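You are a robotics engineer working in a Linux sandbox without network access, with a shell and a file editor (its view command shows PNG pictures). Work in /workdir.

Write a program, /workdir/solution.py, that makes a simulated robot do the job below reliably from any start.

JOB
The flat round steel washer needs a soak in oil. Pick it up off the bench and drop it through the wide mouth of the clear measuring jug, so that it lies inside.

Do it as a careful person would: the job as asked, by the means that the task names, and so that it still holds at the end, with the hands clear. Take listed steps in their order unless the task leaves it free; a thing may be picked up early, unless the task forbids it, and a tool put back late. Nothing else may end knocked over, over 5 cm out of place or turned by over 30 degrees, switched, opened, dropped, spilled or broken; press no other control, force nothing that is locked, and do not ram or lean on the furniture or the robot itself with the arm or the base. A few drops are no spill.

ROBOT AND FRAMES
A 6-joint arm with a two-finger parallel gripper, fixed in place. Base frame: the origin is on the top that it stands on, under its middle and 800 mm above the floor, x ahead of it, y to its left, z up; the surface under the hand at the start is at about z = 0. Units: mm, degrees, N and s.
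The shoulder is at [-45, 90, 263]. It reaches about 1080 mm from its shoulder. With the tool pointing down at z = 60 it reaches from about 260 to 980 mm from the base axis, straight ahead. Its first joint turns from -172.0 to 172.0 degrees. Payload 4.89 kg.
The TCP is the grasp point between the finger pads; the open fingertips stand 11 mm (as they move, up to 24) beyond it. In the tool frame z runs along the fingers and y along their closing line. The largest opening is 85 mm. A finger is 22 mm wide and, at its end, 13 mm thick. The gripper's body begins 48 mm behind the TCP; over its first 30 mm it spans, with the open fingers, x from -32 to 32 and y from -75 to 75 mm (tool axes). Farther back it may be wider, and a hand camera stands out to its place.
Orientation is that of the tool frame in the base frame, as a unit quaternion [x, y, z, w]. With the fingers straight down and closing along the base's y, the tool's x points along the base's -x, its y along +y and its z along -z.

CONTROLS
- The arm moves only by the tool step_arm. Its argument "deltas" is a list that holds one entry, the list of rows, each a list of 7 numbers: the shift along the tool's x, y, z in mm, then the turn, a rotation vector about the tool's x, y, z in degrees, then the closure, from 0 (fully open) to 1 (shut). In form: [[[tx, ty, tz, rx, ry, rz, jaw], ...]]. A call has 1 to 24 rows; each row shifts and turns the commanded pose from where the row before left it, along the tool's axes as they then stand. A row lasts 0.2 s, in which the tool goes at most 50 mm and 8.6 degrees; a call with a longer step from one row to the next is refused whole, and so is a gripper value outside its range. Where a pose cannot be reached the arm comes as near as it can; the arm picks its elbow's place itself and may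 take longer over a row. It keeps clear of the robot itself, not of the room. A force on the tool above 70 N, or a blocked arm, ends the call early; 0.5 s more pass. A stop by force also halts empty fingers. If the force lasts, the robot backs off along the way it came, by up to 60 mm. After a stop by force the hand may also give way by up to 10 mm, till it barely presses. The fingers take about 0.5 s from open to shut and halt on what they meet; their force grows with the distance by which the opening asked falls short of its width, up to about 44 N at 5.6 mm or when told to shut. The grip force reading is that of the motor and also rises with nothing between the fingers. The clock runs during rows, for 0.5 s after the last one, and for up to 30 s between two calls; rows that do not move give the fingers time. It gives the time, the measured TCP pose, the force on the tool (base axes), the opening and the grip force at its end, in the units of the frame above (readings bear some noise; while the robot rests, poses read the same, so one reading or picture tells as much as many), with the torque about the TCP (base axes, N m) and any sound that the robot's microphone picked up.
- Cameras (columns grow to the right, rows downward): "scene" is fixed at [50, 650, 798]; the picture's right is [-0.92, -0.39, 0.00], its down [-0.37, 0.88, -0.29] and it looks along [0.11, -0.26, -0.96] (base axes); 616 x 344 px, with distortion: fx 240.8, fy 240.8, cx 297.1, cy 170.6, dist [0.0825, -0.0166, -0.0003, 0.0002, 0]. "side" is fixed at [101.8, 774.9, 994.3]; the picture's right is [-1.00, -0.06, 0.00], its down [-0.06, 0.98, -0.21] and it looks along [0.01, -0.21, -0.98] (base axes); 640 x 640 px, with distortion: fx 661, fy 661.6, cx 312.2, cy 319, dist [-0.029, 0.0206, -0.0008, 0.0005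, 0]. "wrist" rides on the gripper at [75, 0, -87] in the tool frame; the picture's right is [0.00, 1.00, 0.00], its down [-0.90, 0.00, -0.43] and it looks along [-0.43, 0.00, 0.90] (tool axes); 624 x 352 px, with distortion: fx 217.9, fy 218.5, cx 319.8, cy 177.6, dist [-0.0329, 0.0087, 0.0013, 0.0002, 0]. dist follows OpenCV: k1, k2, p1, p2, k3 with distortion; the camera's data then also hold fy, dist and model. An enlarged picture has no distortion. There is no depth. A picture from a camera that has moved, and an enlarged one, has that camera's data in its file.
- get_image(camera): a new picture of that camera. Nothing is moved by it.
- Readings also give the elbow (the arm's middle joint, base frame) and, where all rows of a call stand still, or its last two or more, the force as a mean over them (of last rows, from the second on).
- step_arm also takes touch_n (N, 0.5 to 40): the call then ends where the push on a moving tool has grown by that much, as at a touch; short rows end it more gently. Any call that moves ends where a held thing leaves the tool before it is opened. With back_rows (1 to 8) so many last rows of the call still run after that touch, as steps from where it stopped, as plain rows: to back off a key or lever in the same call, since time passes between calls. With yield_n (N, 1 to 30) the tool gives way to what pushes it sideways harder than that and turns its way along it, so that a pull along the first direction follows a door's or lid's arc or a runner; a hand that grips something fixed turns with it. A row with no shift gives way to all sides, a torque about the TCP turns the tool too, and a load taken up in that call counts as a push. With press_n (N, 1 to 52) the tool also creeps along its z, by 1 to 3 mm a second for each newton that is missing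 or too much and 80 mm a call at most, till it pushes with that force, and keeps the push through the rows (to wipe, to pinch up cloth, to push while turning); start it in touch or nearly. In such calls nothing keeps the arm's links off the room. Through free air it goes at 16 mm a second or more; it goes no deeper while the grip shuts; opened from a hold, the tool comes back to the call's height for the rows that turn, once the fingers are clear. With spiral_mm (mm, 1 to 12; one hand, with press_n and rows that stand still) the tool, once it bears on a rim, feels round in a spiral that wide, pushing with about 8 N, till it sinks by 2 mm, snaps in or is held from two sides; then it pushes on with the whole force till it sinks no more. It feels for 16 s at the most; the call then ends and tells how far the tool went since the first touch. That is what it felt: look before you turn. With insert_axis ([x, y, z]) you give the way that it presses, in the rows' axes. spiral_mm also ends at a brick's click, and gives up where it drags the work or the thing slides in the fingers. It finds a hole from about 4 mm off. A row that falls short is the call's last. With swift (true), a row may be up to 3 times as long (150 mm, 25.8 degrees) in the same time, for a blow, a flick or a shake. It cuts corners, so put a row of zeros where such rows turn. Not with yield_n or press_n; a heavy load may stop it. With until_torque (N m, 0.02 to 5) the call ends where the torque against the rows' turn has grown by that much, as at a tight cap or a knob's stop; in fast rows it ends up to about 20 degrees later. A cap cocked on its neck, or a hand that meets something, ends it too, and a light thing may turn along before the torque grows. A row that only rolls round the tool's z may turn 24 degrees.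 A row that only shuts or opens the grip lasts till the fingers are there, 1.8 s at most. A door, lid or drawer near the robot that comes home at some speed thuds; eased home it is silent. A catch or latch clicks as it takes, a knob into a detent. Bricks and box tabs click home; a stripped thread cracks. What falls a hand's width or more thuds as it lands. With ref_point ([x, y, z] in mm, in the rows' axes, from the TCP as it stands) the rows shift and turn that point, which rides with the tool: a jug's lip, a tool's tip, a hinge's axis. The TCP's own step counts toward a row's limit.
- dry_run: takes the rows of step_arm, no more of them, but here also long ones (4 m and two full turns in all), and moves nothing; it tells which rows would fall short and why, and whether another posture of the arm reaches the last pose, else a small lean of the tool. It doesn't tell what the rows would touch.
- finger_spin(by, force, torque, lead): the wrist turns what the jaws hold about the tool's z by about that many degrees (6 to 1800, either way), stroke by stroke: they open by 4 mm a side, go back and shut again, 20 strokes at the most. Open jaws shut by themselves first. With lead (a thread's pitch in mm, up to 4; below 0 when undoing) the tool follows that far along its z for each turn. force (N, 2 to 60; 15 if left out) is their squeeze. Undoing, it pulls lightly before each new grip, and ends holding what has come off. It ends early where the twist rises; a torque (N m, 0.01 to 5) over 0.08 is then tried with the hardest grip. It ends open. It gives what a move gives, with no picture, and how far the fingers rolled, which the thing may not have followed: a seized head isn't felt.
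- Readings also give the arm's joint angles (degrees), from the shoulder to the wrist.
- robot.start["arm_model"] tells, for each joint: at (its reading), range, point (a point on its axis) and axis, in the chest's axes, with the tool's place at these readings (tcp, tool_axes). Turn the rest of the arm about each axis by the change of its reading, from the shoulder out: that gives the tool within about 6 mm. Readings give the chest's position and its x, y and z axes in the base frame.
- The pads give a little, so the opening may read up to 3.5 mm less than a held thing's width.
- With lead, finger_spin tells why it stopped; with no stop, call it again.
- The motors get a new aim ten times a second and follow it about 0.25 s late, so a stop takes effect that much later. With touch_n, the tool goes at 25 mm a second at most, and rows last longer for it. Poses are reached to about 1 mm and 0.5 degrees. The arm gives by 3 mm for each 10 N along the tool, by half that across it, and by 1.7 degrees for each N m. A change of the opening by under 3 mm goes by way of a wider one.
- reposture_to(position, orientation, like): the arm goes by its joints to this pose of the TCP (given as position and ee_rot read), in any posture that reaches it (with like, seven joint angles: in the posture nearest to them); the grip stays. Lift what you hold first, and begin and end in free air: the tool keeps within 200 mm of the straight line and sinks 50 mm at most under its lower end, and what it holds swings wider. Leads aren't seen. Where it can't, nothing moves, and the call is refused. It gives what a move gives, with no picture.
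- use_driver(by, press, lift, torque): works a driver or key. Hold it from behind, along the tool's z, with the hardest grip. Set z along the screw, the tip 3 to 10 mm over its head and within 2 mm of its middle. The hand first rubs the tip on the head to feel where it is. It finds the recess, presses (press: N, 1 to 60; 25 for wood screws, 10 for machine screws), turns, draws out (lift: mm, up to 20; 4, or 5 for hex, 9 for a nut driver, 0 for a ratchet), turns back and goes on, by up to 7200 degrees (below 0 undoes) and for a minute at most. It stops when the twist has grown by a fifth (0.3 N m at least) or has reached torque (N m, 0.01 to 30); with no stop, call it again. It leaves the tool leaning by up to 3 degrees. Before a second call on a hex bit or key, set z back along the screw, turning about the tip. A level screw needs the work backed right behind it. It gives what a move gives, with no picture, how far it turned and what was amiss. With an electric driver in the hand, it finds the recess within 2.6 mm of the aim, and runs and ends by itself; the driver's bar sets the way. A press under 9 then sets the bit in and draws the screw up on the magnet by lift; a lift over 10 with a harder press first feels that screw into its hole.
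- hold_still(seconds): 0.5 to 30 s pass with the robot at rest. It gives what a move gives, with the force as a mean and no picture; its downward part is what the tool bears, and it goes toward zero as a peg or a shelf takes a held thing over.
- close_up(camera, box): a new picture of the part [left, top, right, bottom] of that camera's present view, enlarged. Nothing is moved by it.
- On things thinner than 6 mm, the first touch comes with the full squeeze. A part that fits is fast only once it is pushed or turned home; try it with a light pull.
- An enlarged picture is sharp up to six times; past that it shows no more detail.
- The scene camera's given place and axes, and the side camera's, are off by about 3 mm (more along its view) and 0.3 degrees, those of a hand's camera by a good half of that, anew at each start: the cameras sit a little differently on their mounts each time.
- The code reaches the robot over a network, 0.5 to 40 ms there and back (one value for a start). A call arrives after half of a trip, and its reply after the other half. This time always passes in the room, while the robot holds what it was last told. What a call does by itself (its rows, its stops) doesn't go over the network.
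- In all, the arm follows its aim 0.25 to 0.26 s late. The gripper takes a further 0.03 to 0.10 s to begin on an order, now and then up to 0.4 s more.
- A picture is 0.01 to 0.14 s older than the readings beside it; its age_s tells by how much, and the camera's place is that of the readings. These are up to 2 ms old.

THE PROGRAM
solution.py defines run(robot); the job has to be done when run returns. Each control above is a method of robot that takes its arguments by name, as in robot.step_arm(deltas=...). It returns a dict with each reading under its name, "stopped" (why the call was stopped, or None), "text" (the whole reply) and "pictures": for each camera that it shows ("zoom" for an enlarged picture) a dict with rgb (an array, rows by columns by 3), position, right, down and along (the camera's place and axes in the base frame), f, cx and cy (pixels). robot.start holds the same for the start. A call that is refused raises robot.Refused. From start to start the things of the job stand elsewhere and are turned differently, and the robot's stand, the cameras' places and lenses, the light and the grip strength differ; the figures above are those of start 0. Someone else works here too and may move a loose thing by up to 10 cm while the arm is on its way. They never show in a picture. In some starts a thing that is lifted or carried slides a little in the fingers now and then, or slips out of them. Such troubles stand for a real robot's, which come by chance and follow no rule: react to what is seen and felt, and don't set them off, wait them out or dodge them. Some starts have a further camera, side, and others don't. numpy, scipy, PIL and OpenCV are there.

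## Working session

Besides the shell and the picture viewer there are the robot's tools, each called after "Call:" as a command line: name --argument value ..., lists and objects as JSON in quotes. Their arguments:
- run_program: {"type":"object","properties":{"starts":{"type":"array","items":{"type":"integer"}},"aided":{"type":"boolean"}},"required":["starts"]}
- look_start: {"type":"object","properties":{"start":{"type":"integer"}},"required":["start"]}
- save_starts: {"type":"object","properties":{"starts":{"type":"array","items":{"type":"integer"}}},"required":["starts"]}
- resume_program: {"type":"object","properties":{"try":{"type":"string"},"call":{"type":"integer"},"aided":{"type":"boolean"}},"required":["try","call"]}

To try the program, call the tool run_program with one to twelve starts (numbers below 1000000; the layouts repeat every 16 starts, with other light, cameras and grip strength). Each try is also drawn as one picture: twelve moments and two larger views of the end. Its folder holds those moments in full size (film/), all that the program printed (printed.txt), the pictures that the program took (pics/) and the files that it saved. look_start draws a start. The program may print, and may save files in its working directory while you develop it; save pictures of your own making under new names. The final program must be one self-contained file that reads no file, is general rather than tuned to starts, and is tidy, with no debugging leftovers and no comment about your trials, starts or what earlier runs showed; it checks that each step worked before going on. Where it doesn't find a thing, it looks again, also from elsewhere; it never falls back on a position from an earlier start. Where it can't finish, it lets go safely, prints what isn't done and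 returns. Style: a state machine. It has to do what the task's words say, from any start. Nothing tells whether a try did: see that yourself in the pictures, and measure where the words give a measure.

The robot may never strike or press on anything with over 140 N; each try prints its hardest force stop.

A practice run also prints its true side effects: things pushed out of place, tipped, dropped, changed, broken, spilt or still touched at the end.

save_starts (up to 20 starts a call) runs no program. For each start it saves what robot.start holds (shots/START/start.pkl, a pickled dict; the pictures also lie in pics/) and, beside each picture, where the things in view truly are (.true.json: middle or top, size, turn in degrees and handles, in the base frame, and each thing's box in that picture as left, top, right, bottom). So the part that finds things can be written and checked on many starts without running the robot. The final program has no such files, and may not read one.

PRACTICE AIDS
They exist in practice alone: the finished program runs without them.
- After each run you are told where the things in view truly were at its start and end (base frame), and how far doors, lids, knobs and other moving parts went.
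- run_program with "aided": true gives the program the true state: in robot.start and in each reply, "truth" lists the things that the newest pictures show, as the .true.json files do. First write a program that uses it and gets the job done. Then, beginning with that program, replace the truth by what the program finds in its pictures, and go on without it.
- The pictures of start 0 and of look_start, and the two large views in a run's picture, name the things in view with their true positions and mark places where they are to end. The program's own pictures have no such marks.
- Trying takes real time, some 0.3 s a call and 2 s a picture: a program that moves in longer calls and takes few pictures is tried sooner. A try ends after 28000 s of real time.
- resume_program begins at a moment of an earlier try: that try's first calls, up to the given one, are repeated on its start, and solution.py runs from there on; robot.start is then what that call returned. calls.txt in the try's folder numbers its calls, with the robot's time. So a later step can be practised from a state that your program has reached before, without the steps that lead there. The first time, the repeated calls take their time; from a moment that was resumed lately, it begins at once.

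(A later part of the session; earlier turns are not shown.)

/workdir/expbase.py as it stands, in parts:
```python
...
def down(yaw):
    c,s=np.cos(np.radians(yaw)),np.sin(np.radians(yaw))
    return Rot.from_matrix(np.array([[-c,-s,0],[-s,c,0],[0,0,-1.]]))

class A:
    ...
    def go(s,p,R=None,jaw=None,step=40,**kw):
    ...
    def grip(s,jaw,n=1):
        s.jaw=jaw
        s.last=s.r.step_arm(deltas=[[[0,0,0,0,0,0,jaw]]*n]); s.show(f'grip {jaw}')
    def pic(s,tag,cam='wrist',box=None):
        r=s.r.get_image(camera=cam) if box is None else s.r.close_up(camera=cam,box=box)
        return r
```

```bash
cd /workdir; for d in runs/005_*; do echo $d; cat $d/log.txt; ls $d/pics/*zoom.png | wc -l; done
```

```text
runs/005_start11
moved [111. 541.   2.] [133. 614.   1.]
fast | lean-0.32,0.03 | rel1.4,-0.2,24.4 yaw120 tilt0 | 0.9s | z26.5 F2.4 w20.8 g0 | rel1.4,-0.2,25.5 yaw120 tilt0 | z45.8 F0.8 w20.8 g0 | rel-0.4,-0.6,44.8 yaw120 tilt0 | z45.8 F0.2 w20.8 g0 | rel-0.3,-0.6,44.8 yaw120 tilt0
slow | lean0.03,0.32 | rel0.9,0.1,23.9 yaw120 tilt0 | 6.0s | z24.1 F2.6 w23.6 g12 | rel1.3,0.0,23.1 yaw121 tilt0 | z42.9 F0.5 w23.6 g12 | rel1.7,-0.1,22.9 yaw120 tilt0 | z42.7 F0.4 w23.6 g12 | rel1.8,-0.1,22.7 yaw120 tilt0
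fast | lean0.16,-0.02 | rel0.7,-0.3,24.4 yaw121 tilt0 | 0.9s | z26.5 F2.7 w21.0 g0 | rel0.1,-1.1,25.5 yaw121 tilt1 | z44.6 F-0.5 w20.5 g0 | rel-0.3,-0.2,43.6 yaw121 tilt0 | z44.6 F-0.5 w20.5 g0 | rel-0.1,-0.2,43.6 yaw121 tilt0
slow | lean0.02,0.16 | rel0.8,-1.2,23.7 yaw121 tilt0 | 6.8s | z23.9 F2.6 w23.0 g10 | rel0.6,-0.3,22.9 yaw123 tilt0 | z41.9 F0.0 w23.0 g9 | rel1.1,-0.4,22.9 yaw123 tilt0 | z41.8 F0.2 w23.0 g9 | rel1.2,-0.4,22.8 yaw123 tilt0
fast | lean0.00,0.00 | rel2.0,0.0,22.1 yaw123 tilt0 | 1.5s | z24.1 F2.4 w23.2 g9 | rel1.7,0.5,23.1 yaw124 tilt0 | z43.4 F0.7 w20.0 g0 | rel1.6,-1.0,42.4 yaw124 tilt0 | z43.3 F0.0 w20.0 g0 | rel1.5,-1.1,42.3 yaw124 tilt0
slow | lean-0.15,0.18 | rel0.4,-0.8,22.5 yaw124 tilt0 | 6.2s | z23.9 F5.2 w23.4 g10 | rel-0.1,0.1,22.9 yaw124 tilt0 | z42.1 F-0.2 w23.4 g10 | rel-0.7,-0.1,23.1 yaw124 tilt0 | z42.0 F0.2 w23.4 g10 | rel-0.6,-0.1,23.0 yaw124 tilt0
fast | lean-0.07,0.09 | rel-0.1,0.1,22.2 yaw124 tilt0 | 1.4s | z24.1 F2.7 w23.2 g9 | rel0.6,-0.0,23.1 yaw124 tilt0 | z42.8 F0.2 w23.2 g9 | rel-0.1,-0.2,22.8 yaw124 tilt0 | z42.6 F-0.3 w23.2 g8 | rel-0.1,-0.2,22.6 yaw124 tilt0
slow | lean0.23,-0.10 | rel0.5,0.6,22.8 yaw123 tilt0 | 6.1s | z24.0 F5.8 w23.1 g9 | rel-0.5,0.3,23.0 yaw124 tilt0 | z41.3 F0.6 w23.1 g9 | rel-0.7,0.4,22.3 yaw124 tilt0 | z41.3 F-0.5 w23.1 g9 | rel-0.6,0.4,22.3 yaw124 tilt0
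fast | lean0.07,-0.09 | rel1.2,-0.1,22.3 yaw123 tilt0 | 1.1s | z24.0 F1.8 w23.2 g9 | rel0.9,-0.0,23.0 yaw124 tilt0 | z42.9 F-0.4 w23.2 g9 | rel0.8,-0.6,22.9 yaw124 tilt0 | z42.8 F0.1 w23.2 g9 | rel1.1,-0.4,22.8 yaw124 tilt0
47
```

```bash
cd /workdir; python3 - <<'E'
import glob,cv2,numpy as np
f=sorted(glob.glob('runs/005_start11/pics/*zoom.png'))[2:]
rows=[]
for k in (3,4,5,6):
    rows.append(np.hstack([cv2.imread(x)[:,112:512] for x in f[5*k+1:5*k+4]]))
cv2.imwrite('v/a.png',np.vstack(rows))
E
```

```text
(no output)
```

View /workdir/v/a.png

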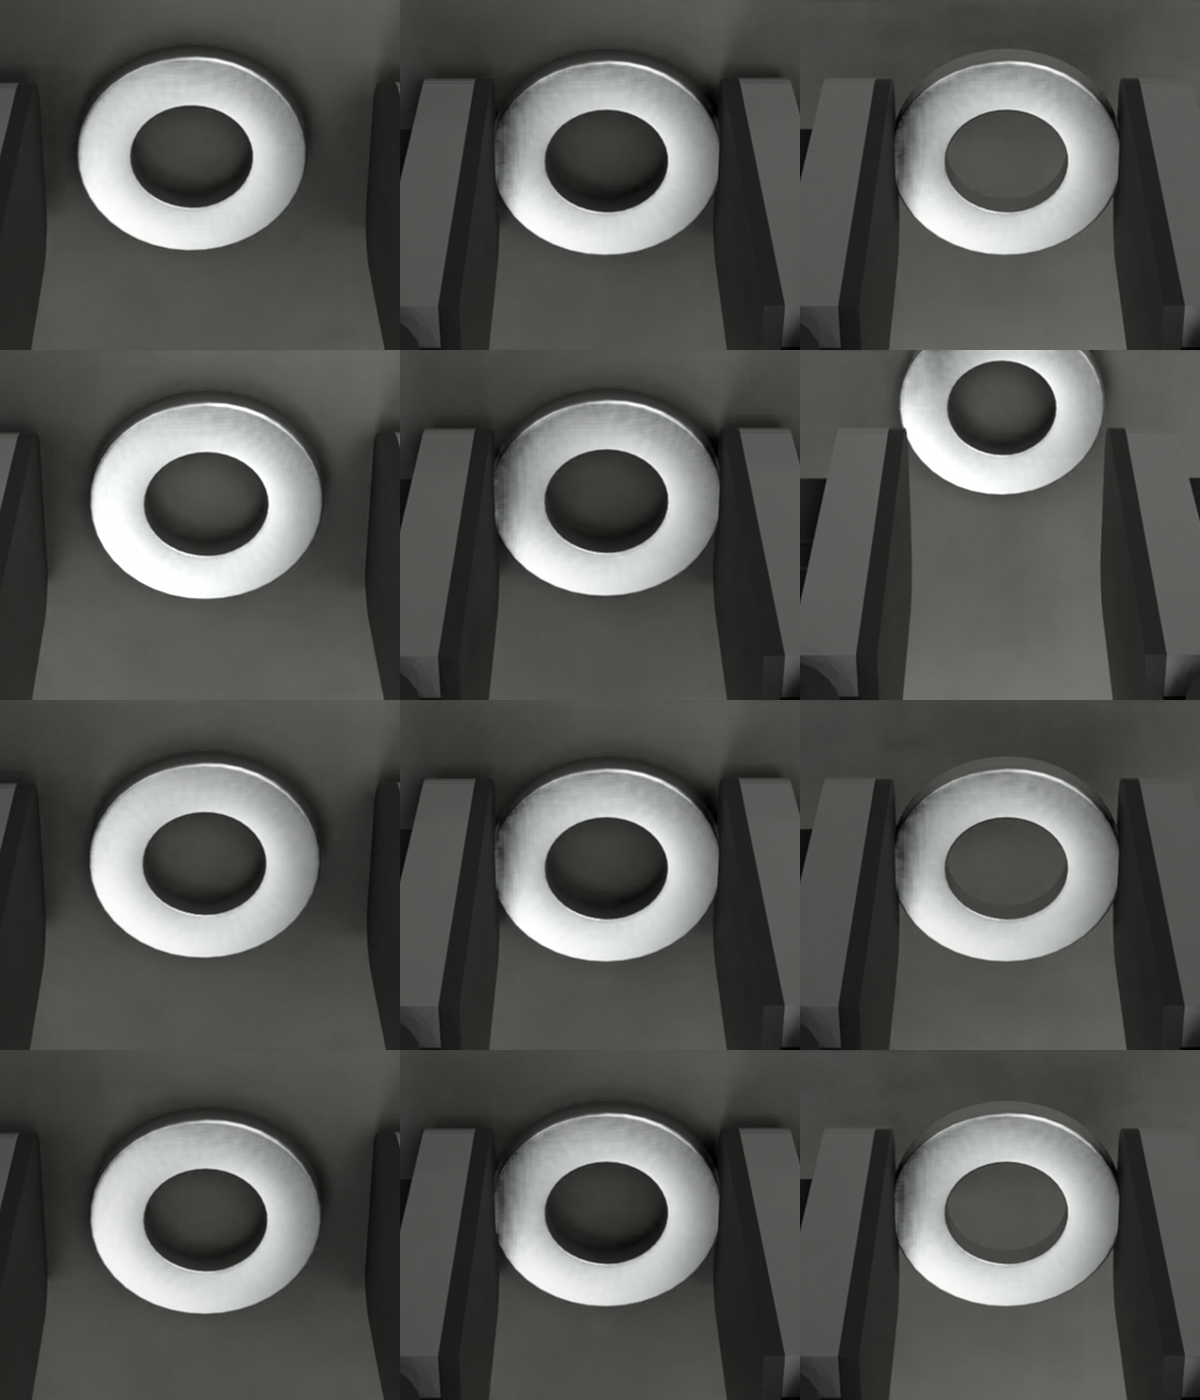

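```bash
cd /workdir; cp solution.py exp4.py; cp expbase.py solution.py; cat >> solution.py <<'E'
def run(robot):
    a=A(robot); log=open('log.txt','w')
    def W():
        r=a.pic('x')
        return {t['name']:t for t in r['truth']}['washer']
    J=lambda w:1-w/85.2
    w0=np.array({t['name']:t for t in robot.start['truth']}['washer']['centre']); R=down(np.degrees(np.arctan2(w0[1],w0[0])))
    a.go(np.array([w0[0],w0[1],330]),R,jaw=J(31)); a.go(np.array([w0[0],w0[1],60]),R); robot.hold_still(seconds=3)
    st=lambda:'z%.1f F%.0f w%.1f g%.0f%s'%(a.last['position'][2],a.last['contact_force'][2],a.last['grip_width'],a.last['grip_force'],' STOP' if a.last['stopped'] else '')
    def dz(d,n=1):
        a.last=robot.step_arm(deltas=[[[0,0,d/n,0,0,0,a.jaw]]*n])
    for rep in range(5):
      for mode in ('A','B','C','D'):
        w=np.array(W()['centre'])
        a.go(np.array([w[0],w[1],31]),R,jaw=J(31))
        a.go(np.array([w[0],w[1],15]),R,step=1.5,touch_n=3)
        if a.last['position'][2]>24.2 or np.linalg.norm(np.array(W()['centre'])-w)>3:
            print('moved/high',w,a.last['position'],file=log); a.go(np.array([w[0],w[1],60]),R); continue
        o=[mode]
        if mode=='A':
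            dz(4); a.grip(J(22)); o.append(st()); a.grip(J(18.5))
        if mode=='B':
            dz(4); a.grip(J(22)); o.append(st()); a.grip(1)
        if mode=='C':
            dz(4); a.grip(J(21))
        if mode=='D':
            dz(8,2); a.grip(J(27)); a.grip(J(20))
        o.append(st())
        p=np.array(a.last['position'])
        a.go(p+[0,0,20],R,step=7); o.append(st())
        if not a.last['stopped']:
            for d in ([0,40,0],[0,-20,0],[0,0,0]):
                a.go(np.array([w0[0],w0[1],p[2]+20])+d,R,step=30)
                if a.last['stopped']: break
            o.append(st())
            a.go(np.array([*a.last['position'][:2],27]),R,step=10)
        o.append('OK' if a.last['grip_force']>1.5 and a.last['grip_width']>22.4 else 'FAIL')
        a.grip(J(31)); a.go(np.array([*a.last['position'][:2],50]),R)
        print(' | '.join(o),file=log,flush=True)
E
```

```text
(no output)
```

Call:
run_program --starts '[0,8,4,10]' --aided true

```text
start 0: the program ran to its end; ended at 238 s after 270 calls; force stops 0; side effects: none; picture: runs/006_start0/film.png
truly, at the start (base frame, mm): washer middle [-4.0, 626.0, 1.0], turned 160.0 degrees; measuring jug middle [220.0, 818.0, 73.0], turned 12.0 degrees; lid thumb screw middle [315.0, 485.0, 69.0], turned -94.0 degrees; module lid middle [265.0, 570.0, 70.0], turned -94.0 degrees; lid thumb screw middle [327.0, 647.0, 69.0], turned -94.0 degrees; lid thumb screw middle [204.0, 493.0, 69.0], turned -94.0 degrees; lid thumb screw middle [215.0, 655.0, 69.0], turned -94.0 degrees; electronic module middle [253.0, 571.0, 30.0], turned -94.0 degrees; ink pad middle [510.0, 485.0, 8.0], turned -90.0 degrees; lid thumb screw middle [532.0, 748.0, 69.0], turned -66.0 degrees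; red nest clamp middle [310.0, 121.0, 222.0], turned to 95.0 degrees (shut -2.0, open 95.0)
truly, at the end (base frame, mm): washer middle [-4.0, 626.0, 1.0], turned 165.0 degrees; measuring jug middle [220.0, 818.0, 73.0], turned 12.0 degrees; bolt middle [75.0, 550.0, 9.0], turned -90.0 degrees; left bench drawer middle [70.0, 550.0, -125.0], slid to 0.0 (shut 0.0, open 360.0); lid thumb screw middle [215.0, 655.0, 69.0], turned -94.0 degrees; lid thumb screw middle [204.0, 493.0, 69.0], turned -94.0 degrees; electronic module middle [253.0, 571.0, 30.0], turned -94.0 degrees; module lid middle [265.0, 570.0, 70.0], turned -94.0 degrees; lid thumb screw middle [327.0, 647.0, 69.0], turned -94.0 degrees; lid thumb screw middle [315.0, 485.0, 69.0], turned -94.0 degrees
truly, parts that move: red nest clamp turns from -2 (shut) to 95 (open) degrees: 95 at the start, 95 to 95 on the way, 95 at the end; left bench drawer slides from 0 (shut) to 360 (open) mm: 0 at the start, 0 to 0 on the way, 0 at the end

start 8: the program ran to its end; ended at 251 s after 273 calls; force stops 0; side effects: none; picture: runs/006_start8/film.png
truly, at the start (base frame, mm): washer middle [149.0, 861.0, 1.0], turned 104.0 degrees; measuring jug middle [230.0, 707.0, 73.0], turned 9.0 degrees; lid thumb screw middle [215.0, 605.0, 69.0], turned -94.0 degrees; lid thumb screw middle [203.0, 443.0, 69.0], turned -94.0 degrees; module lid middle [265.0, 520.0, 70.0], turned -94.0 degrees; lid thumb screw middle [327.0, 597.0, 69.0], turned -94.0 degrees
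truly, at the end (base frame, mm): washer middle [147.0, 856.0, 1.0], turned 23.0 degrees; measuring jug middle [230.0, 707.0, 73.0], turned 9.0 degrees; lid thumb screw middle [215.0, 605.0, 69.0], turned -94.0 degrees; bolt middle [40.0, 600.0, 9.0], turned -90.0 degrees; lid thumb screw middle [327.0, 597.0, 69.0], turned -94.0 degrees; electronic module middle [253.0, 521.0, 30.0], turned -94.0 degrees; module lid middle [265.0, 520.0, 70.0], turned -94.0 degrees; electronic module middle [539.0, 790.0, 30.0], turned -66.0 degrees; module lid middle [550.0, 795.0, 70.0], turned -66.0 degrees; lid thumb screw middle [203.0, 443.0, 69.0], turned -94.0 degrees
truly, parts that move: left bench drawer slides from 0 (shut) to 360 (open) mm: 0 at the start, 0 to 0 on the way, 0 at the end

start 4: the program ran to its end; ended at 241 s after 274 calls; force stops 0; side effects: none; picture: runs/006_start4/film.png
truly, at the start (base frame, mm): washer middle [358.0, 488.0, 1.0], turned -147.0 degrees; measuring jug middle [712.0, 504.0, 73.0], turned 114.0 degrees; lid thumb screw middle [422.0, 205.0, 69.0], turned -139.0 degrees; lid thumb screw middle [544.0, 311.0, 69.0], turned -139.0 degrees; bolt middle [414.0, 429.0, 9.0], turned -135.0 degrees; module lid middle [520.0, 216.0, 70.0], turned -139.0 degrees; lid thumb screw middle [495.0, 120.0, 69.0], turned -139.0 degrees; electronic module middle [512.0, 225.0, 30.0], turned -139.0 degrees
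truly, at the end (base frame, mm): washer middle [357.0, 488.0, 1.0], turned -172.0 degrees; measuring jug middle [712.0, 504.0, 73.0], turned 114.0 degrees; bolt middle [414.0, 429.0, 9.0], turned -135.0 degrees; left bench drawer middle [368.0, 339.0, -125.0], slid to 0.0 (shut 0.0, open 360.0); lid thumb screw middle [544.0, 311.0, 69.0], turned -139.0 degrees; lid thumb screw middle [422.0, 205.0, 69.0], turned -139.0 degrees; electronic module middle [512.0, 225.0, 30.0], turned -139.0 degrees; module lid middle [520.0, 216.0, 70.0], turned -139.0 degrees; lid thumb screw middle [618.0, 227.0, 69.0], turned -139.0 degrees; lid thumb screw middle [495.0, 120.0, 69.0], turned -139.0 degrees
truly, parts that move: left bench drawer slides from 0 (shut) to 360 (open) mm: 0 at the start, 0 to 0 on the way, 0 at the end

start 10: the program ran to its end; ended at 215 s after 241 calls; force stops 4, the hardest at 70 N; side effects: none; picture: runs/006_start10/film.png
truly, at the start (base frame, mm): washer middle [-1.0, 431.0, 1.0], turned -114.0 degrees; measuring jug middle [143.0, 914.0, 73.0], turned 135.0 degrees; lid thumb screw middle [153.0, 443.0, 69.0], turned -94.0 degrees; lid thumb screw middle [265.0, 435.0, 69.0], turned -94.0 degrees; module lid middle [215.0, 520.0, 70.0], turned -94.0 degrees; lid thumb screw middle [165.0, 605.0, 69.0], turned -94.0 degrees; red nest clamp middle [260.0, 71.0, 222.0], turned to 95.0 degrees (shut -2.0, open 95.0); lid thumb screw middle [277.0, 597.0, 69.0], turned -94.0 degrees; electronic module middle [203.0, 521.0, 30.0], turned -94.0 degrees
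truly, at the end (base frame, mm): washer middle [2.0, 457.0, 12.0], turned 90.0 degrees; measuring jug middle [143.0, 914.0, 73.0], turned 135.0 degrees; bolt middle [-48.0, 500.0, 9.0], turned -90.0 degrees; lid thumb screw middle [153.0, 443.0, 69.0], turned -94.0 degrees; left bench drawer middle [20.0, 500.0, -125.0], slid to 0.0 (shut 0.0, open 360.0); electronic module middle [203.0, 521.0, 30.0], turned -94.0 degrees; module lid middle [215.0, 520.0, 70.0], turned -94.0 degrees; lid thumb screw middle [165.0, 605.0, 69.0], turned -94.0 degrees; lid thumb screw middle [265.0, 435.0, 69.0], turned -94.0 degrees; lid thumb screw middle [277.0, 597.0, 69.0], turned -94.0 degrees; ink pad middle [460.0, 435.0, 8.0], turned -90.0 degrees
truly, parts that move: red nest clamp turns from -2 (shut) to 95 (open) degrees: 95 at the start, 95 to 95 on the way, 95 at the end; left bench drawer slides from 0 (shut) to 360 (open) mm: 0 at the start, 0 to 0 on the way, 0 at the end
```

```bash
cd /workdir; for d in runs/006_*; do echo $d; grep -n -v OK $d/log.txt; grep OK $d/log.txt | head -4;  done; cat runs/006_*/log.txt | awk '{print $1,$NF}' | sort | uniq -c
```

```text
runs/006_start0
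2:B | z24.0 F11 w23.5 g6 | z24.1 F12 w23.5 g41 | z39.3 F-1 w23.5 g41 | z44.4 F0 w22.5 g0 | FAIL
3:C | z24.0 F11 w23.3 g14 | z39.8 F-0 w23.3 g13 | z44.4 F1 w21.0 g0 STOP | FAIL
5:A | z24.2 F10 w23.1 g6 | z26.6 F2 w18.9 g0 STOP | z46.4 F0 w18.4 g0 | z46.0 F-0 w18.4 g0 | FAIL
11:C | z23.9 F12 w23.3 g14 | z39.6 F-0 w23.3 g13 | z43.3 F-1 w20.8 g0 STOP | FAIL
12:D | z23.9 F3 w23.1 g21 | z44.5 F-1 w23.1 g21 | z44.3 F-0 w18.8 g0 STOP | FAIL
13:A | z24.0 F11 w23.1 g8 | z24.0 F9 w23.1 g26 | z39.9 F-2 w23.1 g26 | z44.4 F0 w21.6 g0 STOP | FAIL
14:B | z24.3 F12 w23.1 g5 | z24.4 F13 w23.1 g41 | z39.1 F1 w23.1 g40 | z45.4 F0 w0.2 g35 STOP | FAIL
17:A | z24.1 F9 w23.1 g10 | z24.1 F11 w23.1 g30 | z39.5 F-1 w23.1 g29 | z42.8 F-1 w18.1 g0 STOP | FAIL
18:B | z24.2 F11 w23.1 g6 | z24.2 F11 w23.1 g41 | z39.7 F-1 w23.1 g41 | z44.2 F-0 w0.0 g32 STOP | FAIL
20:D | z26.7 F8 w19.1 g3 | z31.4 F-0 w20.6 g0 STOP | FAIL
A | z23.9 F9 w23.5 g7 | z23.9 F10 w23.5 g26 | z39.6 F-1 w23.5 g26 | z43.9 F1 w23.5 g26 | OK
D | z24.4 F18 w23.1 g18 | z35.4 F-1 w23.1 g18 | z44.9 F0 w23.1 g17 | OK
B | z24.2 F11 w23.5 g8 | z24.1 F12 w23.5 g42 | z39.1 F0 w23.5 g41 | z44.5 F-0 w23.5 g42 | OK
C | z23.9 F11 w23.3 g13 | z40.1 F0 w23.3 g13 | z43.1 F0 w23.3 g13 | OK
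runs/006_start10
1:moved/high [ -1. 431.   1.] [-0.8, 429.9, 23.6]
6:B | z23.8 F12 w22.9 g2 | z24.3 F0 w2.6 g25 STOP | z44.4 F0 w2.6 g25 | z43.5 F-0 w2.6 g25 | FAIL
7:C | z24.0 F16 w20.1 g4 | z40.4 F1 w21.1 g0 | z45.3 F-0 w21.1 g0 | FAIL
8:D | z24.0 F22 w19.8 g0 | z26.1 F-0 w19.2 g0 STOP | FAIL
9:A | z24.1 F12 w22.5 g2 | z24.2 F12 w19.2 g3 | z40.2 F0 w18.3 g0 | z44.9 F-0 w18.3 g0 | FAIL
10:B | z23.9 F14 w21.6 g2 | z24.3 F1 w2.5 g25 STOP | z44.2 F-1 w2.5 g25 | z45.3 F-1 w2.5 g25 | FAIL
11:C | z24.1 F14 w22.3 g5 | z27.9 F-1 w20.8 g0 STOP | FAIL
12:D | z23.9 F23 w20.0 g0 | z25.9 F-0 w20.0 g0 STOP | FAIL
13:A | z24.0 F14 w21.2 g2 | z24.1 F15 w19.2 g4 | z25.8 F-0 w17.3 g0 STOP | FAIL
14:B | z24.0 F13 w22.6 g0 | z24.0 F14 w2.2 g26 | z38.9 F-1 w2.2 g25 | z42.3 F1 w2.2 g25 | FAIL
15:C | z24.0 F12 w21.3 g2 | z39.4 F-1 w20.7 g0 | z44.1 F-0 w20.7 g0 | FAIL
16:D | z23.8 F26 w21.5 g1 | z27.4 F-0 w19.4 g0 STOP | FAIL
17:A | z24.0 F16 w21.6 g0 | z24.3 F16 w19.1 g3 | z26.4 F-1 w17.7 g0 STOP | FAIL
18:B | z23.9 F14 w22.3 g2 | z24.9 F2 w2.5 g25 STOP | z44.2 F-0 w2.5 g26 | z44.4 F0 w2.5 g26 | FAIL
19:C | z24.0 F12 w21.7 g3 | z27.5 F1 w20.6 g0 STOP | FAIL
20:D | z24.4 F-0 w18.2 g0 STOP | z42.6 F1 w20.4 g0 | z42.7 F-0 w20.4 g0 | FAIL
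B | z23.9 F13 w23.1 g4 | z24.0 F16 w23.1 g29 | z41.1 F0 w23.1 g28 | z43.4 F1 w23.1 g28 | OK
C | z24.0 F11 w23.3 g4 | z40.0 F-1 w23.3 g5 | z42.5 F0 w23.3 g5 | OK
D | z23.7 F25 w23.1 g12 | z35.1 F0 w23.1 g12 | z43.3 F-0 w23.1 g11 | OK
A | z23.9 F14 w23.3 g3 | z24.0 F14 w23.3 g14 | z38.2 F1 w23.3 g14 | z44.9 F0 w23.3 g14 | OK
runs/006_start4
17:A | z24.3 F12 w22.6 g3 | z26.4 F16 w15.1 g1 | z29.5 F-0 w18.7 g0 STOP | FAIL
A | z23.9 F13 w23.3 g4 | z23.9 F12 w23.3 g24 | z39.5 F0 w23.3 g23 | z43.4 F0 w23.3 g23 | OK
B | z24.0 F10 w22.9 g16 | z24.0 F11 w22.9 g37 | z40.0 F0 w22.9 g37 | z43.6 F1 w22.9 g37 | OK
C | z24.0 F10 w23.2 g14 | z39.8 F-0 w23.2 g15 | z44.3 F-1 w23.2 g14 | OK
D | z24.1 F21 w23.1 g18 | z36.2 F0 w23.1 g18 | z43.5 F0 w23.1 g18 | OK
runs/006_start8
2:B | z24.0 F9 w23.8 g4 | z24.1 F9 w23.8 g21 | z39.1 F1 w23.8 g21 | z46.8 F-0 w0.0 g17 STOP | FAIL
5:A | z24.1 F10 w23.9 g6 | z24.0 F10 w23.9 g22 | z39.2 F0 w23.9 g22 | z46.8 F0 w18.6 g0 STOP | FAIL
9:A | z23.8 F8 w23.9 g5 | z23.9 F10 w23.9 g21 | z39.7 F-0 w23.9 g21 | z42.2 F-0 w18.2 g0 STOP | FAIL
10:B | z23.9 F8 w23.7 g4 | z24.0 F7 w23.7 g21 | z39.2 F-0 w23.7 g21 | z44.9 F1 w0.0 g18 STOP | FAIL
14:B | z23.9 F8 w24.2 g6 | z24.0 F9 w24.2 g22 | z38.9 F0 w24.2 g22 | z42.1 F0 w0.2 g17 STOP | FAIL
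A | z24.0 F9 w23.6 g4 | z24.1 F8 w23.6 g19 | z40.5 F0 w23.6 g13 | z43.9 F0 w23.6 g14 | OK
C | z24.2 F8 w23.9 g9 | z39.6 F0 w23.9 g8 | z44.2 F1 w23.9 g9 | OK
D | z24.1 F16 w24.0 g14 | z35.9 F-0 w24.0 g13 | z43.6 F-0 w24.0 g13 | OK
B | z24.1 F9 w24.0 g7 | z24.0 F9 w24.0 g22 | z39.9 F-1 w24.0 g22 | z44.0 F0 w24.0 g21 | OK
      9 A FAIL
     10 A OK
     10 B FAIL
     10 B OK
      6 C FAIL
     14 C OK
      6 D FAIL
     14 D OK
      1 moved/high 23.6]
```

```bash
cd /workdir; sed -n 14,42p runs/006_start0/calls.txt | cut -c1-200; grep -c . runs/006_start0/calls.txt; cat runs/006_start0/log.txt | awk '{print NR,$1,$NF}' | tr '\n' ';'
```

```text
14 17.7 s step_arm
15 18.6 s step_arm
16 19.5 s step_arm
17 20.2 s step_arm
18 20.2 s get_image
19 20.9 s step_arm
20 22.9 s step_arm
21 22.9 s get_image
22 23.6 s step_arm
23 24.5 s step_arm
24 25.9 s step_arm
25 27.0 s step_arm
26 27.9 s step_arm
27 28.8 s step_arm
28 29.5 s step_arm
29 31.0 s step_arm
30 31.9 s step_arm
31 32.6 s step_arm
32 32.6 s get_image
33 33.3 s step_arm
34 35.3 s step_arm
35 35.3 s get_image
36 36.0 s step_arm
37 37.1 s step_arm
38 38.2 s step_arm
39 39.1 s step_arm
40 40.0 s step_arm
41 40.9 s step_arm
42 41.8 s step_arm
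270
1 A OK;2 B FAIL;3 C FAIL;4 D OK;5 A FAIL;6 B OK;7 C OK;8 D OK;9 A OK;10 B OK;11 C FAIL;12 D FAIL;13 A FAIL;14 B FAIL;15 C OK;16 D OK;17 A FAIL;18 B FAIL;19 C OK;20 D FAIL;
```

```bash
cd /workdir; cp solution.py exp5.py; cp expbase.py solution.py; cat >> solution.py <<'E'
def run(robot):
    a=A(robot); log=open('log.txt','w')
    def W(n='washer'):
        r=a.pic('x',box=[269,182,373,241])
        return {t['name']:t for t in r['truth']}[n]
    J=lambda w:1-w/85.2
    w0=np.array({t['name']:t for t in robot.start['truth']}['washer']['centre']); R=down(np.degrees(np.arctan2(w0[1],w0[0])))
    a.go(np.array([w0[0],w0[1],330]),R,jaw=J(32)); a.go(np.array([w0[0],w0[1],150]),R)
    b={t['name']:t for t in a.pic('x')['truth']}['bolt']
    st=lambda:'z%.1f w%.1f g%.0f'%(a.last['position'][2],a.last['grip_width'],a.last['grip_force'])
    ok=lambda:a.last['grip_force']>1.5 and a.last['grip_width']>22.4
    for rep in range(12):
        mode='slow' if rep%2 else 'fast'
        w=np.array(W()['centre'])
        if w[2]>3 or np.linalg.norm(w-w0)>30: print('gone',w,file=log); break
        a.go(np.array([w[0],w[1],31]),R,jaw=J(32))
        a.go(np.array([w[0],w[1],15]),R,step=1.5,touch_n=3)
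        if mode=='slow':
            a.last=robot.step_arm(deltas=[[[0,0,0.05,0,0,0,J(x)] for x in np.linspace(28,20.5,12)]]); a.jaw=J(20.5)
        else: a.grip(J(20.5))
        o=[mode,st()]
        def hold(): a.last=robot.hold_still(seconds=3)
        def wig(z):
            for d in ([0,40,0],[0,-20,0],[0,0,0]):
                a.go(np.array([w0[0],w0[1],z])+d,R,step=30)
                if not ok(): o.append(str(d)+str(np.round(np.array(a.last['position'])-w0))); break
        for name,f in (('close',lambda:0),('up6',lambda:a.go(np.array([w[0],w[1],30]),R,step=3)),('hold6',hold),('wig6',lambda:wig(30)),
                       ('up25',lambda:a.go(np.array([w0[0],w0[1],49]),R,step=5)),('hold25',hold),('wig25',lambda:wig(49)),('down',lambda:a.go(np.array([w0[0],w0[1],27]),R,step=8))):
            f()
            if not ok(): o.append('LOST '+name+' '+st()); break
        else: o.append('OK')
        a.grip(J(32)); a.go(np.array([*a.last['position'][:2],50]),R)
        print(' | '.join(o),file=log,flush=True)
    c=np.array(b['centre']); R=down(b['yaw']+180)
    a.go(np.array([*a.last['position'][:2],120]));a.go(np.array([c[0],c[1],120]),R); a.go(np.array([c[0],c[1],45]),R); a.go(np.array([c[0],c[1],15]),R,step=2,touch_n=3); a.grip(1)
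    a.pic('b',box=[269,182,373,241]); print('bolt',st(),file=log)
    for k in range(8):
        a.go(np.array([c[0],c[1]+40*(k%2),60+100*(k%2)]),R,step=20)
        a.pic('b',box=[269,182,373,241]); print('bolt',st(),a.last['stopped'],file=log,flush=True)
    a.go(np.array([c[0],c[1],30]),R); a.grip(J(32)); a.go(np.array([c[0],c[1],130]),R)
E
```

```text
(no output)
```

Call:
run_program --starts '[0,11]' --aided true

```text
start 0: the program ran to its end; ended at 240 s after 186 calls; force stops 0; side effects: bolt was pushed out of place; picture: runs/007_start0/film.png
truly, at the start (base frame, mm): washer middle [-4.0, 626.0, 1.0], turned 160.0 degrees; measuring jug middle [220.0, 818.0, 73.0], turned 12.0 degrees; lid thumb screw middle [315.0, 485.0, 69.0], turned -94.0 degrees; module lid middle [265.0, 570.0, 70.0], turned -94.0 degrees; lid thumb screw middle [327.0, 647.0, 69.0], turned -94.0 degrees; lid thumb screw middle [204.0, 493.0, 69.0], turned -94.0 degrees; lid thumb screw middle [215.0, 655.0, 69.0], turned -94.0 degrees; electronic module middle [253.0, 571.0, 30.0], turned -94.0 degrees; ink pad middle [510.0, 485.0, 8.0], turned -90.0 degrees; lid thumb screw middle [532.0, 748.0, 69.0], turned -66.0 degrees; red nest clamp middle [310.0, 121.0, 222.0], turned to 95.0 degrees (shut -2.0, open 95.0)
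truly, at the end (base frame, mm): washer middle [-4.0, 625.0, 1.0], turned 165.0 degrees; measuring jug middle [220.0, 818.0, 73.0], turned 12.0 degrees; bolt middle [91.0, 550.0, 8.0], turned -110.0 degrees; lid thumb screw middle [204.0, 493.0, 69.0], turned -94.0 degrees; lid thumb screw middle [215.0, 655.0, 69.0], turned -94.0 degrees; module lid middle [265.0, 570.0, 70.0], turned -94.0 degrees; electronic module middle [253.0, 571.0, 30.0], turned -94.0 degrees; left bench drawer middle [70.0, 550.0, -125.0], slid to 0.0 (shut 0.0, open 360.0); lid thumb screw middle [315.0, 485.0, 69.0], turned -94.0 degrees; lid thumb screw middle [327.0, 647.0, 69.0], turned -94.0 degrees; ink pad middle [510.0, 485.0, 8.0], turned -90.0 degrees
truly, parts that move: red nest clamp turns from -2 (shut) to 95 (open) degrees: 95 at the start, 95 to 95 on the way, 95 at the end; left bench drawer slides from 0 (shut) to 360 (open) mm: 0 at the start, 0 to 0 on the way, 0 at the end

start 11: the program ran to its end; ended at 40 s after 38 calls; force stops 0; side effects: none; picture: runs/007_start11/film.png
truly, at the start (base frame, mm): washer middle [104.0, 520.0, 1.0], turned 120.0 degrees; measuring jug middle [213.0, 784.0, 73.0], turned -57.0 degrees; bolt middle [40.0, 490.0, 9.0], turned -90.0 degrees
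truly, at the end (base frame, mm): washer middle [105.0, 556.0, 1.0], turned 123.0 degrees; measuring jug middle [213.0, 784.0, 73.0], turned -57.0 degrees; bolt middle [41.0, 489.0, 9.0], turned -91.0 degrees; lid thumb screw middle [203.0, 493.0, 69.0], turned -94.0 degrees; lid thumb screw middle [215.0, 655.0, 69.0], turned -94.0 degrees; module lid middle [265.0, 570.0, 70.0], turned -94.0 degrees; electronic module middle [253.0, 571.0, 30.0], turned -94.0 degrees; lid thumb screw middle [315.0, 485.0, 69.0], turned -94.0 degrees; lid thumb screw middle [327.0, 647.0, 69.0], turned -94.0 degrees; contact pins middle [310.0, 280.0, 16.0], slid to -0.0 (shut 0.0, open 2.0)
truly, parts that move: contact pins slides from 0 (shut) to 2 (open) mm: -0 at the start, -0 to -0 on the way, -0 at the end; left bench drawer slides from 0 (shut) to 360 (open) mm: 0 at the start, 0 to 0 on the way, 0 at the end
```

```bash
cd /workdir; for d in runs/007_*; do echo $d; cat $d/log.txt;  done; python3 - <<'E'
import glob,cv2,numpy as np
rows=[]
for d in sorted(glob.glob('runs/007_*')):
    f=sorted(glob.glob(d+'/pics/*zoom.png'))[-9:]
    rows.append(np.hstack([cv2.resize(cv2.imread(x)[:,162:462],None,fx=.45,fy=.45) for x in f]))
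cv2.imwrite('v/a.png',np.vstack(rows))
E
```

```text
runs/007_start0
fast | z23.9 w23.8 g16 | OK
slow | z23.9 w23.4 g16 | LOST up25 z40.8 w20.3 g0
fast | z24.0 w23.2 g17 | [0, 40, 0][ 1. 40. 47.] | LOST wig25 z47.8 w21.0 g0
slow | z23.9 w23.1 g17 | OK
fast | z26.3 w20.5 g3 | LOST close z26.3 w20.5 g3
slow | z24.2 w23.0 g17 | [0, 0, 0][ 0. -0. 29.] | LOST wig6 z30.0 w18.9 g0
fast | z24.0 w23.2 g17 | OK
slow | z24.2 w23.2 g17 | OK
fast | z24.5 w23.4 g16 | OK
slow | z23.9 w23.4 g16 | LOST up6 z28.4 w20.2 g2
fast | z26.3 w19.5 g3 | LOST close z26.3 w19.5 g3
slow | z23.8 w22.9 g16 | OK
bolt z24.2 w9.7 g44
bolt z59.0 w9.7 g44 None
bolt z159.9 w9.7 g44 None
bolt z60.6 w9.7 g44 None
bolt z158.7 w9.7 g44 None
bolt z60.2 w9.7 g44 None
bolt z139.1 w0.0 g36 stopped in row 6: the held thing left the tool; the commanded pose is now the measured one
bolt z58.5 w0.0 g35 None
bolt z161.2 w0.0 g35 None
runs/007_start11
fast | z24.0 w23.3 g12 | [0, 40, 0][ 0. 40. 29.] | LOST wig6 z29.9 w20.3 g0
gone [105. 556.   1.]
bolt z24.4 w9.6 g31
bolt z60.0 w9.6 g31 None
bolt z159.8 w9.6 g31 None
bolt z57.2 w9.6 g31 None
bolt z161.2 w9.6 g31 None
bolt z60.7 w9.6 g31 None
bolt z160.4 w9.6 g31 None
bolt z59.6 w9.6 g31 None
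bolt z159.9 w9.6 g31 None
```

View /workdir/v/a.png

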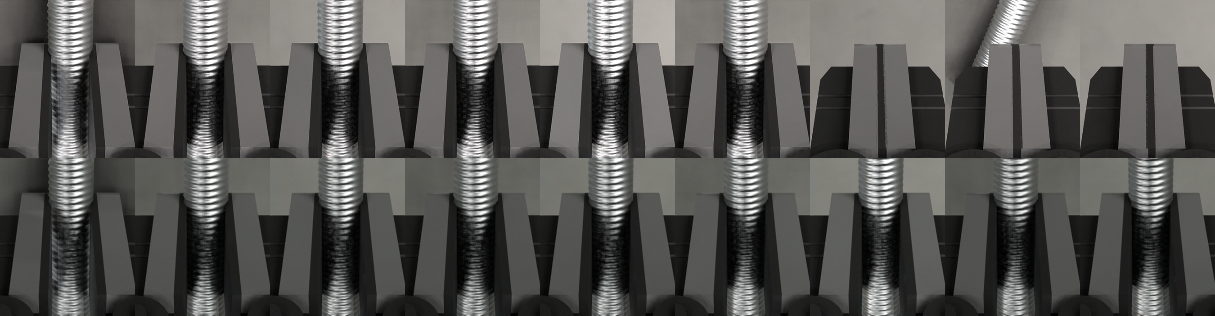

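```bash
cd /workdir; cp solution.py exp6.py; cp expbase.py solution.py; cat >> solution.py <<'E'
def run(robot):
    a=A(robot); log=open('log.txt','w')
    def W(n='washer'):
        r=a.pic('x',box=[269,182,373,241])
        return {t['name']:t for t in r['truth']}[n]
    J=lambda w:1-w/85.2
    w0=np.array({t['name']:t for t in robot.start['truth']}['washer']['centre']); R=down(np.degrees(np.arctan2(w0[1],w0[0])))
    a.go(np.array([w0[0],w0[1],330]),R,jaw=J(32)); a.go(np.array([w0[0],w0[1],60]),R); robot.hold_still(seconds=2)
    st=lambda:'z%.1f w%.1f g%.0f'%(a.last['position'][2],a.last['grip_width'],a.last['grip_force'])
    ok=lambda:a.last['grip_force']>.9 and a.last['grip_width']>22.4
    for rep in range(4):
     for sq in (22,20.5,0):
      for speed in ('slow','fast'):
        w=np.array(W()['centre'])
        if w[2]>3 or np.linalg.norm(w-w0)>130: print('gone',w,file=log); return
        a.go(np.array([w[0],w[1],31]),R,jaw=J(32))
        a.go(np.array([w[0],w[1],15]),R,step=1.5,touch_n=3)
        if a.last['position'][2]>24.2: print('high',file=log); return
        t=sq or 18
        a.last=robot.step_arm(deltas=[[[0,0,0.05,0,0,0,J(x)] for x in np.linspace(28,t,12)]]); a.jaw=J(t)
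        if not sq: a.grip(1)
        o=[f'{sq} {speed}',st()]
        def wig():
            for i,d in enumerate(([0,30,0],[0,-30,0],[0,30,0],[0,0,0],[20,0,0],[-20,0,0],[0,0,0])):
                a.go(np.array([w0[0],w0[1],32])+d,R,step=30 if speed=='fast' else 6)
                if not ok(): o.append('leg%d'%i); break
        for name,f in (('close',lambda:0),('up',lambda:a.go(np.array([w[0],w[1],32]),R,step=8 if speed=='fast' else 1)),('wig',wig),('down',lambda:a.go(np.array([w0[0],w0[1],26]),R,step=3))):
            f()
            if not ok(): o.append(st()+' '+name); break
        else: o.append('OK')
        a.grip(J(32)); a.go(np.array([*a.last['position'][:2],45]),R)
        print(' | '.join(o),file=log,flush=True)
E
```

```text
(no output)
```

Call:
run_program --starts '[7,8,14,16,22,30]' --aided true

```text
start 7: the program ran to its end; ended at 520 s after 371 calls; force stops 0; side effects: none; picture: runs/008_start7/film.png
truly, at the start (base frame, mm): washer middle [-15.0, 719.0, 1.0], turned 38.0 degrees; measuring jug middle [167.0, 782.0, 73.0], turned -66.0 degrees; lid thumb screw middle [203.0, 443.0, 69.0], turned -94.0 degrees; module lid middle [265.0, 520.0, 70.0], turned -94.0 degrees; lid thumb screw middle [215.0, 605.0, 69.0], turned -94.0 degrees; lid thumb screw middle [315.0, 435.0, 69.0], turned -94.0 degrees; electronic module middle [253.0, 521.0, 30.0], turned -94.0 degrees; lid thumb screw middle [327.0, 597.0, 69.0], turned -94.0 degrees; bolt middle [-90.0, 500.0, 9.0], turned -90.0 degrees; red nest clamp middle [310.0, 71.0, 222.0], turned to 95.0 degrees (shut -2.0, open 95.0)
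truly, at the end (base frame, mm): washer middle [-14.0, 719.0, 1.0], turned 47.0 degrees; measuring jug middle [167.0, 782.0, 73.0], turned -66.0 degrees; bolt middle [-90.0, 500.0, 9.0], turned -90.0 degrees; lid thumb screw middle [215.0, 605.0, 69.0], turned -94.0 degrees; left bench drawer middle [70.0, 500.0, -125.0], slid to 0.0 (shut 0.0, open 360.0); electronic module middle [253.0, 521.0, 30.0], turned -94.0 degrees; module lid middle [265.0, 520.0, 70.0], turned -94.0 degrees; lid thumb screw middle [203.0, 443.0, 69.0], turned -94.0 degrees; lid thumb screw middle [327.0, 597.0, 69.0], turned -94.0 degrees; lid thumb screw middle [315.0, 435.0, 69.0], turned -94.0 degrees
truly, parts that move: red nest clamp turns from -2 (shut) to 95 (open) degrees: 95 at the start, 95 to 95 on the way, 95 at the end; left bench drawer slides from 0 (shut) to 360 (open) mm: 0 at the start, 0 to 0 on the way, 0 at the end

start 8: the program ran to its end; ended at 518 s after 371 calls; force stops 0; side effects: none; picture: runs/008_start8/film.png
truly, at the start (base frame, mm): washer middle [149.0, 861.0, 1.0], turned 104.0 degrees; measuring jug middle [230.0, 707.0, 73.0], turned 9.0 degrees; lid thumb screw middle [215.0, 605.0, 69.0], turned -94.0 degrees; lid thumb screw middle [203.0, 443.0, 69.0], turned -94.0 degrees; module lid middle [265.0, 520.0, 70.0], turned -94.0 degrees; lid thumb screw middle [327.0, 597.0, 69.0], turned -94.0 degrees
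truly, at the end (base frame, mm): washer middle [149.0, 860.0, 1.0], turned 95.0 degrees; measuring jug middle [230.0, 707.0, 73.0], turned 9.0 degrees; lid thumb screw middle [215.0, 605.0, 69.0], turned -94.0 degrees; bolt middle [40.0, 600.0, 9.0], turned -90.0 degrees; lid thumb screw middle [327.0, 597.0, 69.0], turned -94.0 degrees; electronic module middle [253.0, 521.0, 30.0], turned -94.0 degrees; module lid middle [265.0, 520.0, 70.0], turned -94.0 degrees; electronic module middle [539.0, 790.0, 30.0], turned -66.0 degrees; module lid middle [550.0, 795.0, 70.0], turned -66.0 degrees; lid thumb screw middle [203.0, 443.0, 69.0], turned -94.0 degrees
truly, parts that move: left bench drawer slides from 0 (shut) to 360 (open) mm: 0 at the start, 0 to 0 on the way, 0 at the end

start 14: the program ran to its end; ended at 514 s after 371 calls; force stops 0; side effects: none; picture: runs/008_start14/film.png
truly, at the start (base frame, mm): washer middle [17.0, 536.0, 1.0], turned -84.0 degrees; measuring jug middle [151.0, 895.0, 73.0], turned -134.0 degrees; lid thumb screw middle [165.0, 605.0, 69.0], turned -94.0 degrees; lid thumb screw middle [154.0, 443.0, 69.0], turned -94.0 degrees; module lid middle [215.0, 520.0, 70.0], turned -94.0 degrees; bolt middle [-134.0, 500.0, 9.0], turned -90.0 degrees; lid thumb screw middle [277.0, 597.0, 69.0], turned -94.0 degrees
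truly, at the end (base frame, mm): washer middle [16.0, 537.0, 1.0], turned -76.0 degrees; measuring jug middle [151.0, 895.0, 73.0], turned -134.0 degrees; bolt middle [-134.0, 500.0, 9.0], turned -90.0 degrees; lid thumb screw middle [165.0, 605.0, 69.0], turned -94.0 degrees; lid thumb screw middle [154.0, 443.0, 69.0], turned -94.0 degrees; electronic module middle [203.0, 521.0, 30.0], turned -94.0 degrees; module lid middle [215.0, 520.0, 70.0], turned -94.0 degrees; lid thumb screw middle [277.0, 597.0, 69.0], turned -94.0 degrees; lid thumb screw middle [265.0, 435.0, 69.0], turned -94.0 degrees; ink pad middle [460.0, 435.0, 8.0], turned -90.0 degrees
truly, parts that move: left bench drawer slides from 0 (shut) to 360 (open) mm: 0 at the start, 0 to 0 on the way, 0 at the end

start 16: the program ran to its end; ended at 447 s after 297 calls; force stops 0; side effects: none; picture: runs/008_start16/film.png
truly, at the start (base frame, mm): washer middle [-4.0, 626.0, 1.0], turned 160.0 degrees; measuring jug middle [220.0, 818.0, 73.0], turned 12.0 degrees; lid thumb screw middle [204.0, 493.0, 69.0], turned -94.0 degrees; bolt middle [75.0, 550.0, 9.0], turned -90.0 degrees; module lid middle [265.0, 570.0, 70.0], turned -94.0 degrees; lid thumb screw middle [215.0, 655.0, 69.0], turned -94.0 degrees; lid thumb screw middle [315.0, 485.0, 69.0], turned -94.0 degrees; electronic module middle [253.0, 571.0, 30.0], turned -94.0 degrees; red nest clamp middle [310.0, 121.0, 222.0], turned to 95.0 degrees (shut -2.0, open 95.0)
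truly, at the end (base frame, mm): washer middle [-12.0, 625.0, 1.0], turned 175.0 degrees; measuring jug middle [220.0, 818.0, 73.0], turned 12.0 degrees; bolt middle [75.0, 550.0, 9.0], turned -90.0 degrees; left bench drawer middle [70.0, 550.0, -125.0], slid to 0.0 (shut 0.0, open 360.0); lid thumb screw middle [215.0, 655.0, 69.0], turned -94.0 degrees; lid thumb screw middle [204.0, 493.0, 69.0], turned -94.0 degrees; electronic module middle [253.0, 571.0, 30.0], turned -94.0 degrees; module lid middle [265.0, 570.0, 70.0], turned -94.0 degrees; lid thumb screw middle [327.0, 647.0, 69.0], turned -94.0 degrees; lid thumb screw middle [315.0, 485.0, 69.0], turned -94.0 degrees
truly, parts that move: red nest clamp turns from -2 (shut) to 95 (open) degrees: 95 at the start, 95 to 95 on the way, 95 at the end; left bench drawer slides from 0 (shut) to 360 (open) mm: 0 at the start, 0 to 0 on the way, 0 at the end

start 22: the program ran to its end; ended at 433 s after 311 calls; force stops 0; side effects: none; picture: runs/008_start22/film.png
truly, at the start (base frame, mm): washer middle [30.0, 850.0, 1.0], turned 91.0 degrees; measuring jug middle [305.0, 821.0, 73.0], turned 107.0 degrees; lid thumb screw middle [204.0, 493.0, 69.0], turned -94.0 degrees; bolt middle [40.0, 604.0, 9.0], turned -90.0 degrees
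truly, at the end (base frame, mm): washer middle [30.0, 849.0, 1.0], turned 103.0 degrees; measuring jug middle [305.0, 821.0, 73.0], turned 107.0 degrees; bolt middle [40.0, 604.0, 9.0], turned -90.0 degrees; lid thumb screw middle [215.0, 655.0, 69.0], turned -94.0 degrees; electronic module middle [253.0, 571.0, 30.0], turned -94.0 degrees; lid thumb screw middle [327.0, 647.0, 69.0], turned -94.0 degrees; module lid middle [265.0, 570.0, 70.0], turned -94.0 degrees; lid thumb screw middle [204.0, 493.0, 69.0], turned -94.0 degrees
truly, parts that move: left bench drawer slides from 0 (shut) to 360 (open) mm: 0 at the start, 0 to 0 on the way, 0 at the end

start 30: the program ran to its end; ended at 498 s after 358 calls; force stops 0; side effects: none; picture: runs/008_start30/film.png
truly, at the start (base frame, mm): washer middle [17.0, 536.0, 1.0], turned -84.0 degrees; measuring jug middle [151.0, 895.0, 73.0], turned -134.0 degrees; lid thumb screw middle [165.0, 605.0, 69.0], turned -94.0 degrees; lid thumb screw middle [154.0, 443.0, 69.0], turned -94.0 degrees; module lid middle [215.0, 520.0, 70.0], turned -94.0 degrees; lid thumb screw middle [277.0, 597.0, 69.0], turned -94.0 degrees; electronic module middle [203.0, 521.0, 30.0], turned -94.0 degrees; lid thumb screw middle [265.0, 435.0, 69.0], turned -94.0 degrees; bolt middle [-134.0, 500.0, 9.0], turned -90.0 degrees
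truly, at the end (base frame, mm): washer middle [17.0, 536.0, 1.0], turned -77.0 degrees; measuring jug middle [151.0, 895.0, 73.0], turned -134.0 degrees; bolt middle [-134.0, 500.0, 9.0], turned -90.0 degrees; lid thumb screw middle [165.0, 605.0, 69.0], turned -94.0 degrees; lid thumb screw middle [154.0, 443.0, 69.0], turned -94.0 degrees; left bench drawer middle [20.0, 500.0, -125.0], slid to 0.0 (shut 0.0, open 360.0); electronic module middle [203.0, 521.0, 30.0], turned -94.0 degrees; module lid middle [215.0, 520.0, 70.0], turned -94.0 degrees; lid thumb screw middle [277.0, 597.0, 69.0], turned -94.0 degrees; lid thumb screw middle [265.0, 435.0, 69.0], turned -94.0 degrees; ink pad middle [460.0, 435.0, 8.0], turned -90.0 degrees
truly, parts that move: left bench drawer slides from 0 (shut) to 360 (open) mm: 0 at the start, 0 to 0 on the way, 0 at the end
```

```bash
cd /workdir; for d in runs/008_*; do echo $d $(grep -c OK $d/log.txt); grep -n -v OK $d/log.txt;  done; cat runs/008_*/log.txt | awk '{print $1,$2,$NF}' | sort | uniq -c
```

```text
runs/008_start14 24
runs/008_start16 11
2:22 fast | z24.0 w23.6 g6 | leg0 | z32.1 w23.6 g0 wig
3:20.5 slow | z24.1 w23.3 g10 | leg5 | z31.6 w19.9 g0 wig
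5:0 slow | z24.1 w23.1 g31 | leg1 | z32.3 w0.1 g26 wig
8:22 fast | z24.1 w23.0 g3 | z30.0 w23.0 g0 up
9:20.5 slow | z24.1 w23.2 g7 | leg1 | z31.7 w20.9 g0 wig
10:20.5 fast | z23.8 w23.5 g9 | leg0 | z31.6 w20.0 g0 wig
12:0 fast | z24.1 w23.2 g31 | leg0 | z32.6 w23.2 g0 wig
13:22 slow | z24.1 w23.2 g3 | leg1 | z31.8 w22.0 g0 wig
14:22 fast | z24.0 w23.1 g3 | leg1 | z32.3 w21.8 g0 wig
18:0 fast | z24.1 w23.0 g31 | leg6 | z32.8 w12.6 g0 wig
19:22 slow | z24.1 w23.2 g3 | z27.3 w22.2 g0 up
23:0 slow | z24.0 w23.1 g31 | leg5 | z31.6 w0.0 g26 wig
24:0 fast | z24.2 w23.7 g30 | z30.1 w12.7 g0 up
runs/008_start22 13
1:22 slow | z24.1 w23.8 g4 | z30.1 w21.8 g0 up
5:0 slow | z24.0 w23.5 g22 | leg3 | z32.0 w0.0 g19 wig
7:22 slow | z24.1 w23.2 g2 | leg6 | z32.2 w21.9 g0 wig
8:22 fast | z24.0 w23.4 g2 | leg0 | z32.4 w23.4 g0 wig
9:20.5 slow | z24.1 w23.3 g7 | leg1 | z32.7 w20.1 g0 wig
12:0 fast | z24.0 w23.1 g23 | leg2 | z32.5 w0.0 g18 wig
13:22 slow | z24.0 w23.1 g3 | leg1 | z32.3 w23.1 g0 wig
17:0 slow | z23.8 w22.8 g22 | leg2 | z33.4 w0.0 g19 wig
18:0 fast | z24.2 w23.2 g22 | z29.6 w23.2 g0 up
20:22 fast | z23.9 w23.1 g2 | leg2 | z31.8 w22.2 g0 wig
21:20.5 slow | z24.1 w23.2 g6 | leg2 | z32.4 w19.9 g0 wig
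runs/008_start30 22
1:22 slow | z24.0 w23.7 g5 | z27.3 w22.1 g0 up
6:0 fast | z23.9 w23.0 g40 | leg2 | z31.8 w0.0 g34 wig
runs/008_start7 24
runs/008_start8 24
     18 0 fast OK
      2 0 fast up
      4 0 fast wig
     20 0 slow OK
      4 0 slow wig
     23 20.5 fast OK
      1 20.5 fast wig
     20 20.5 slow OK
      4 20.5 slow wig
     19 22 fast OK
      1 22 fast up
      4 22 fast wig
     18 22 slow OK
      3 22 slow up
      3 22 slow wig
```

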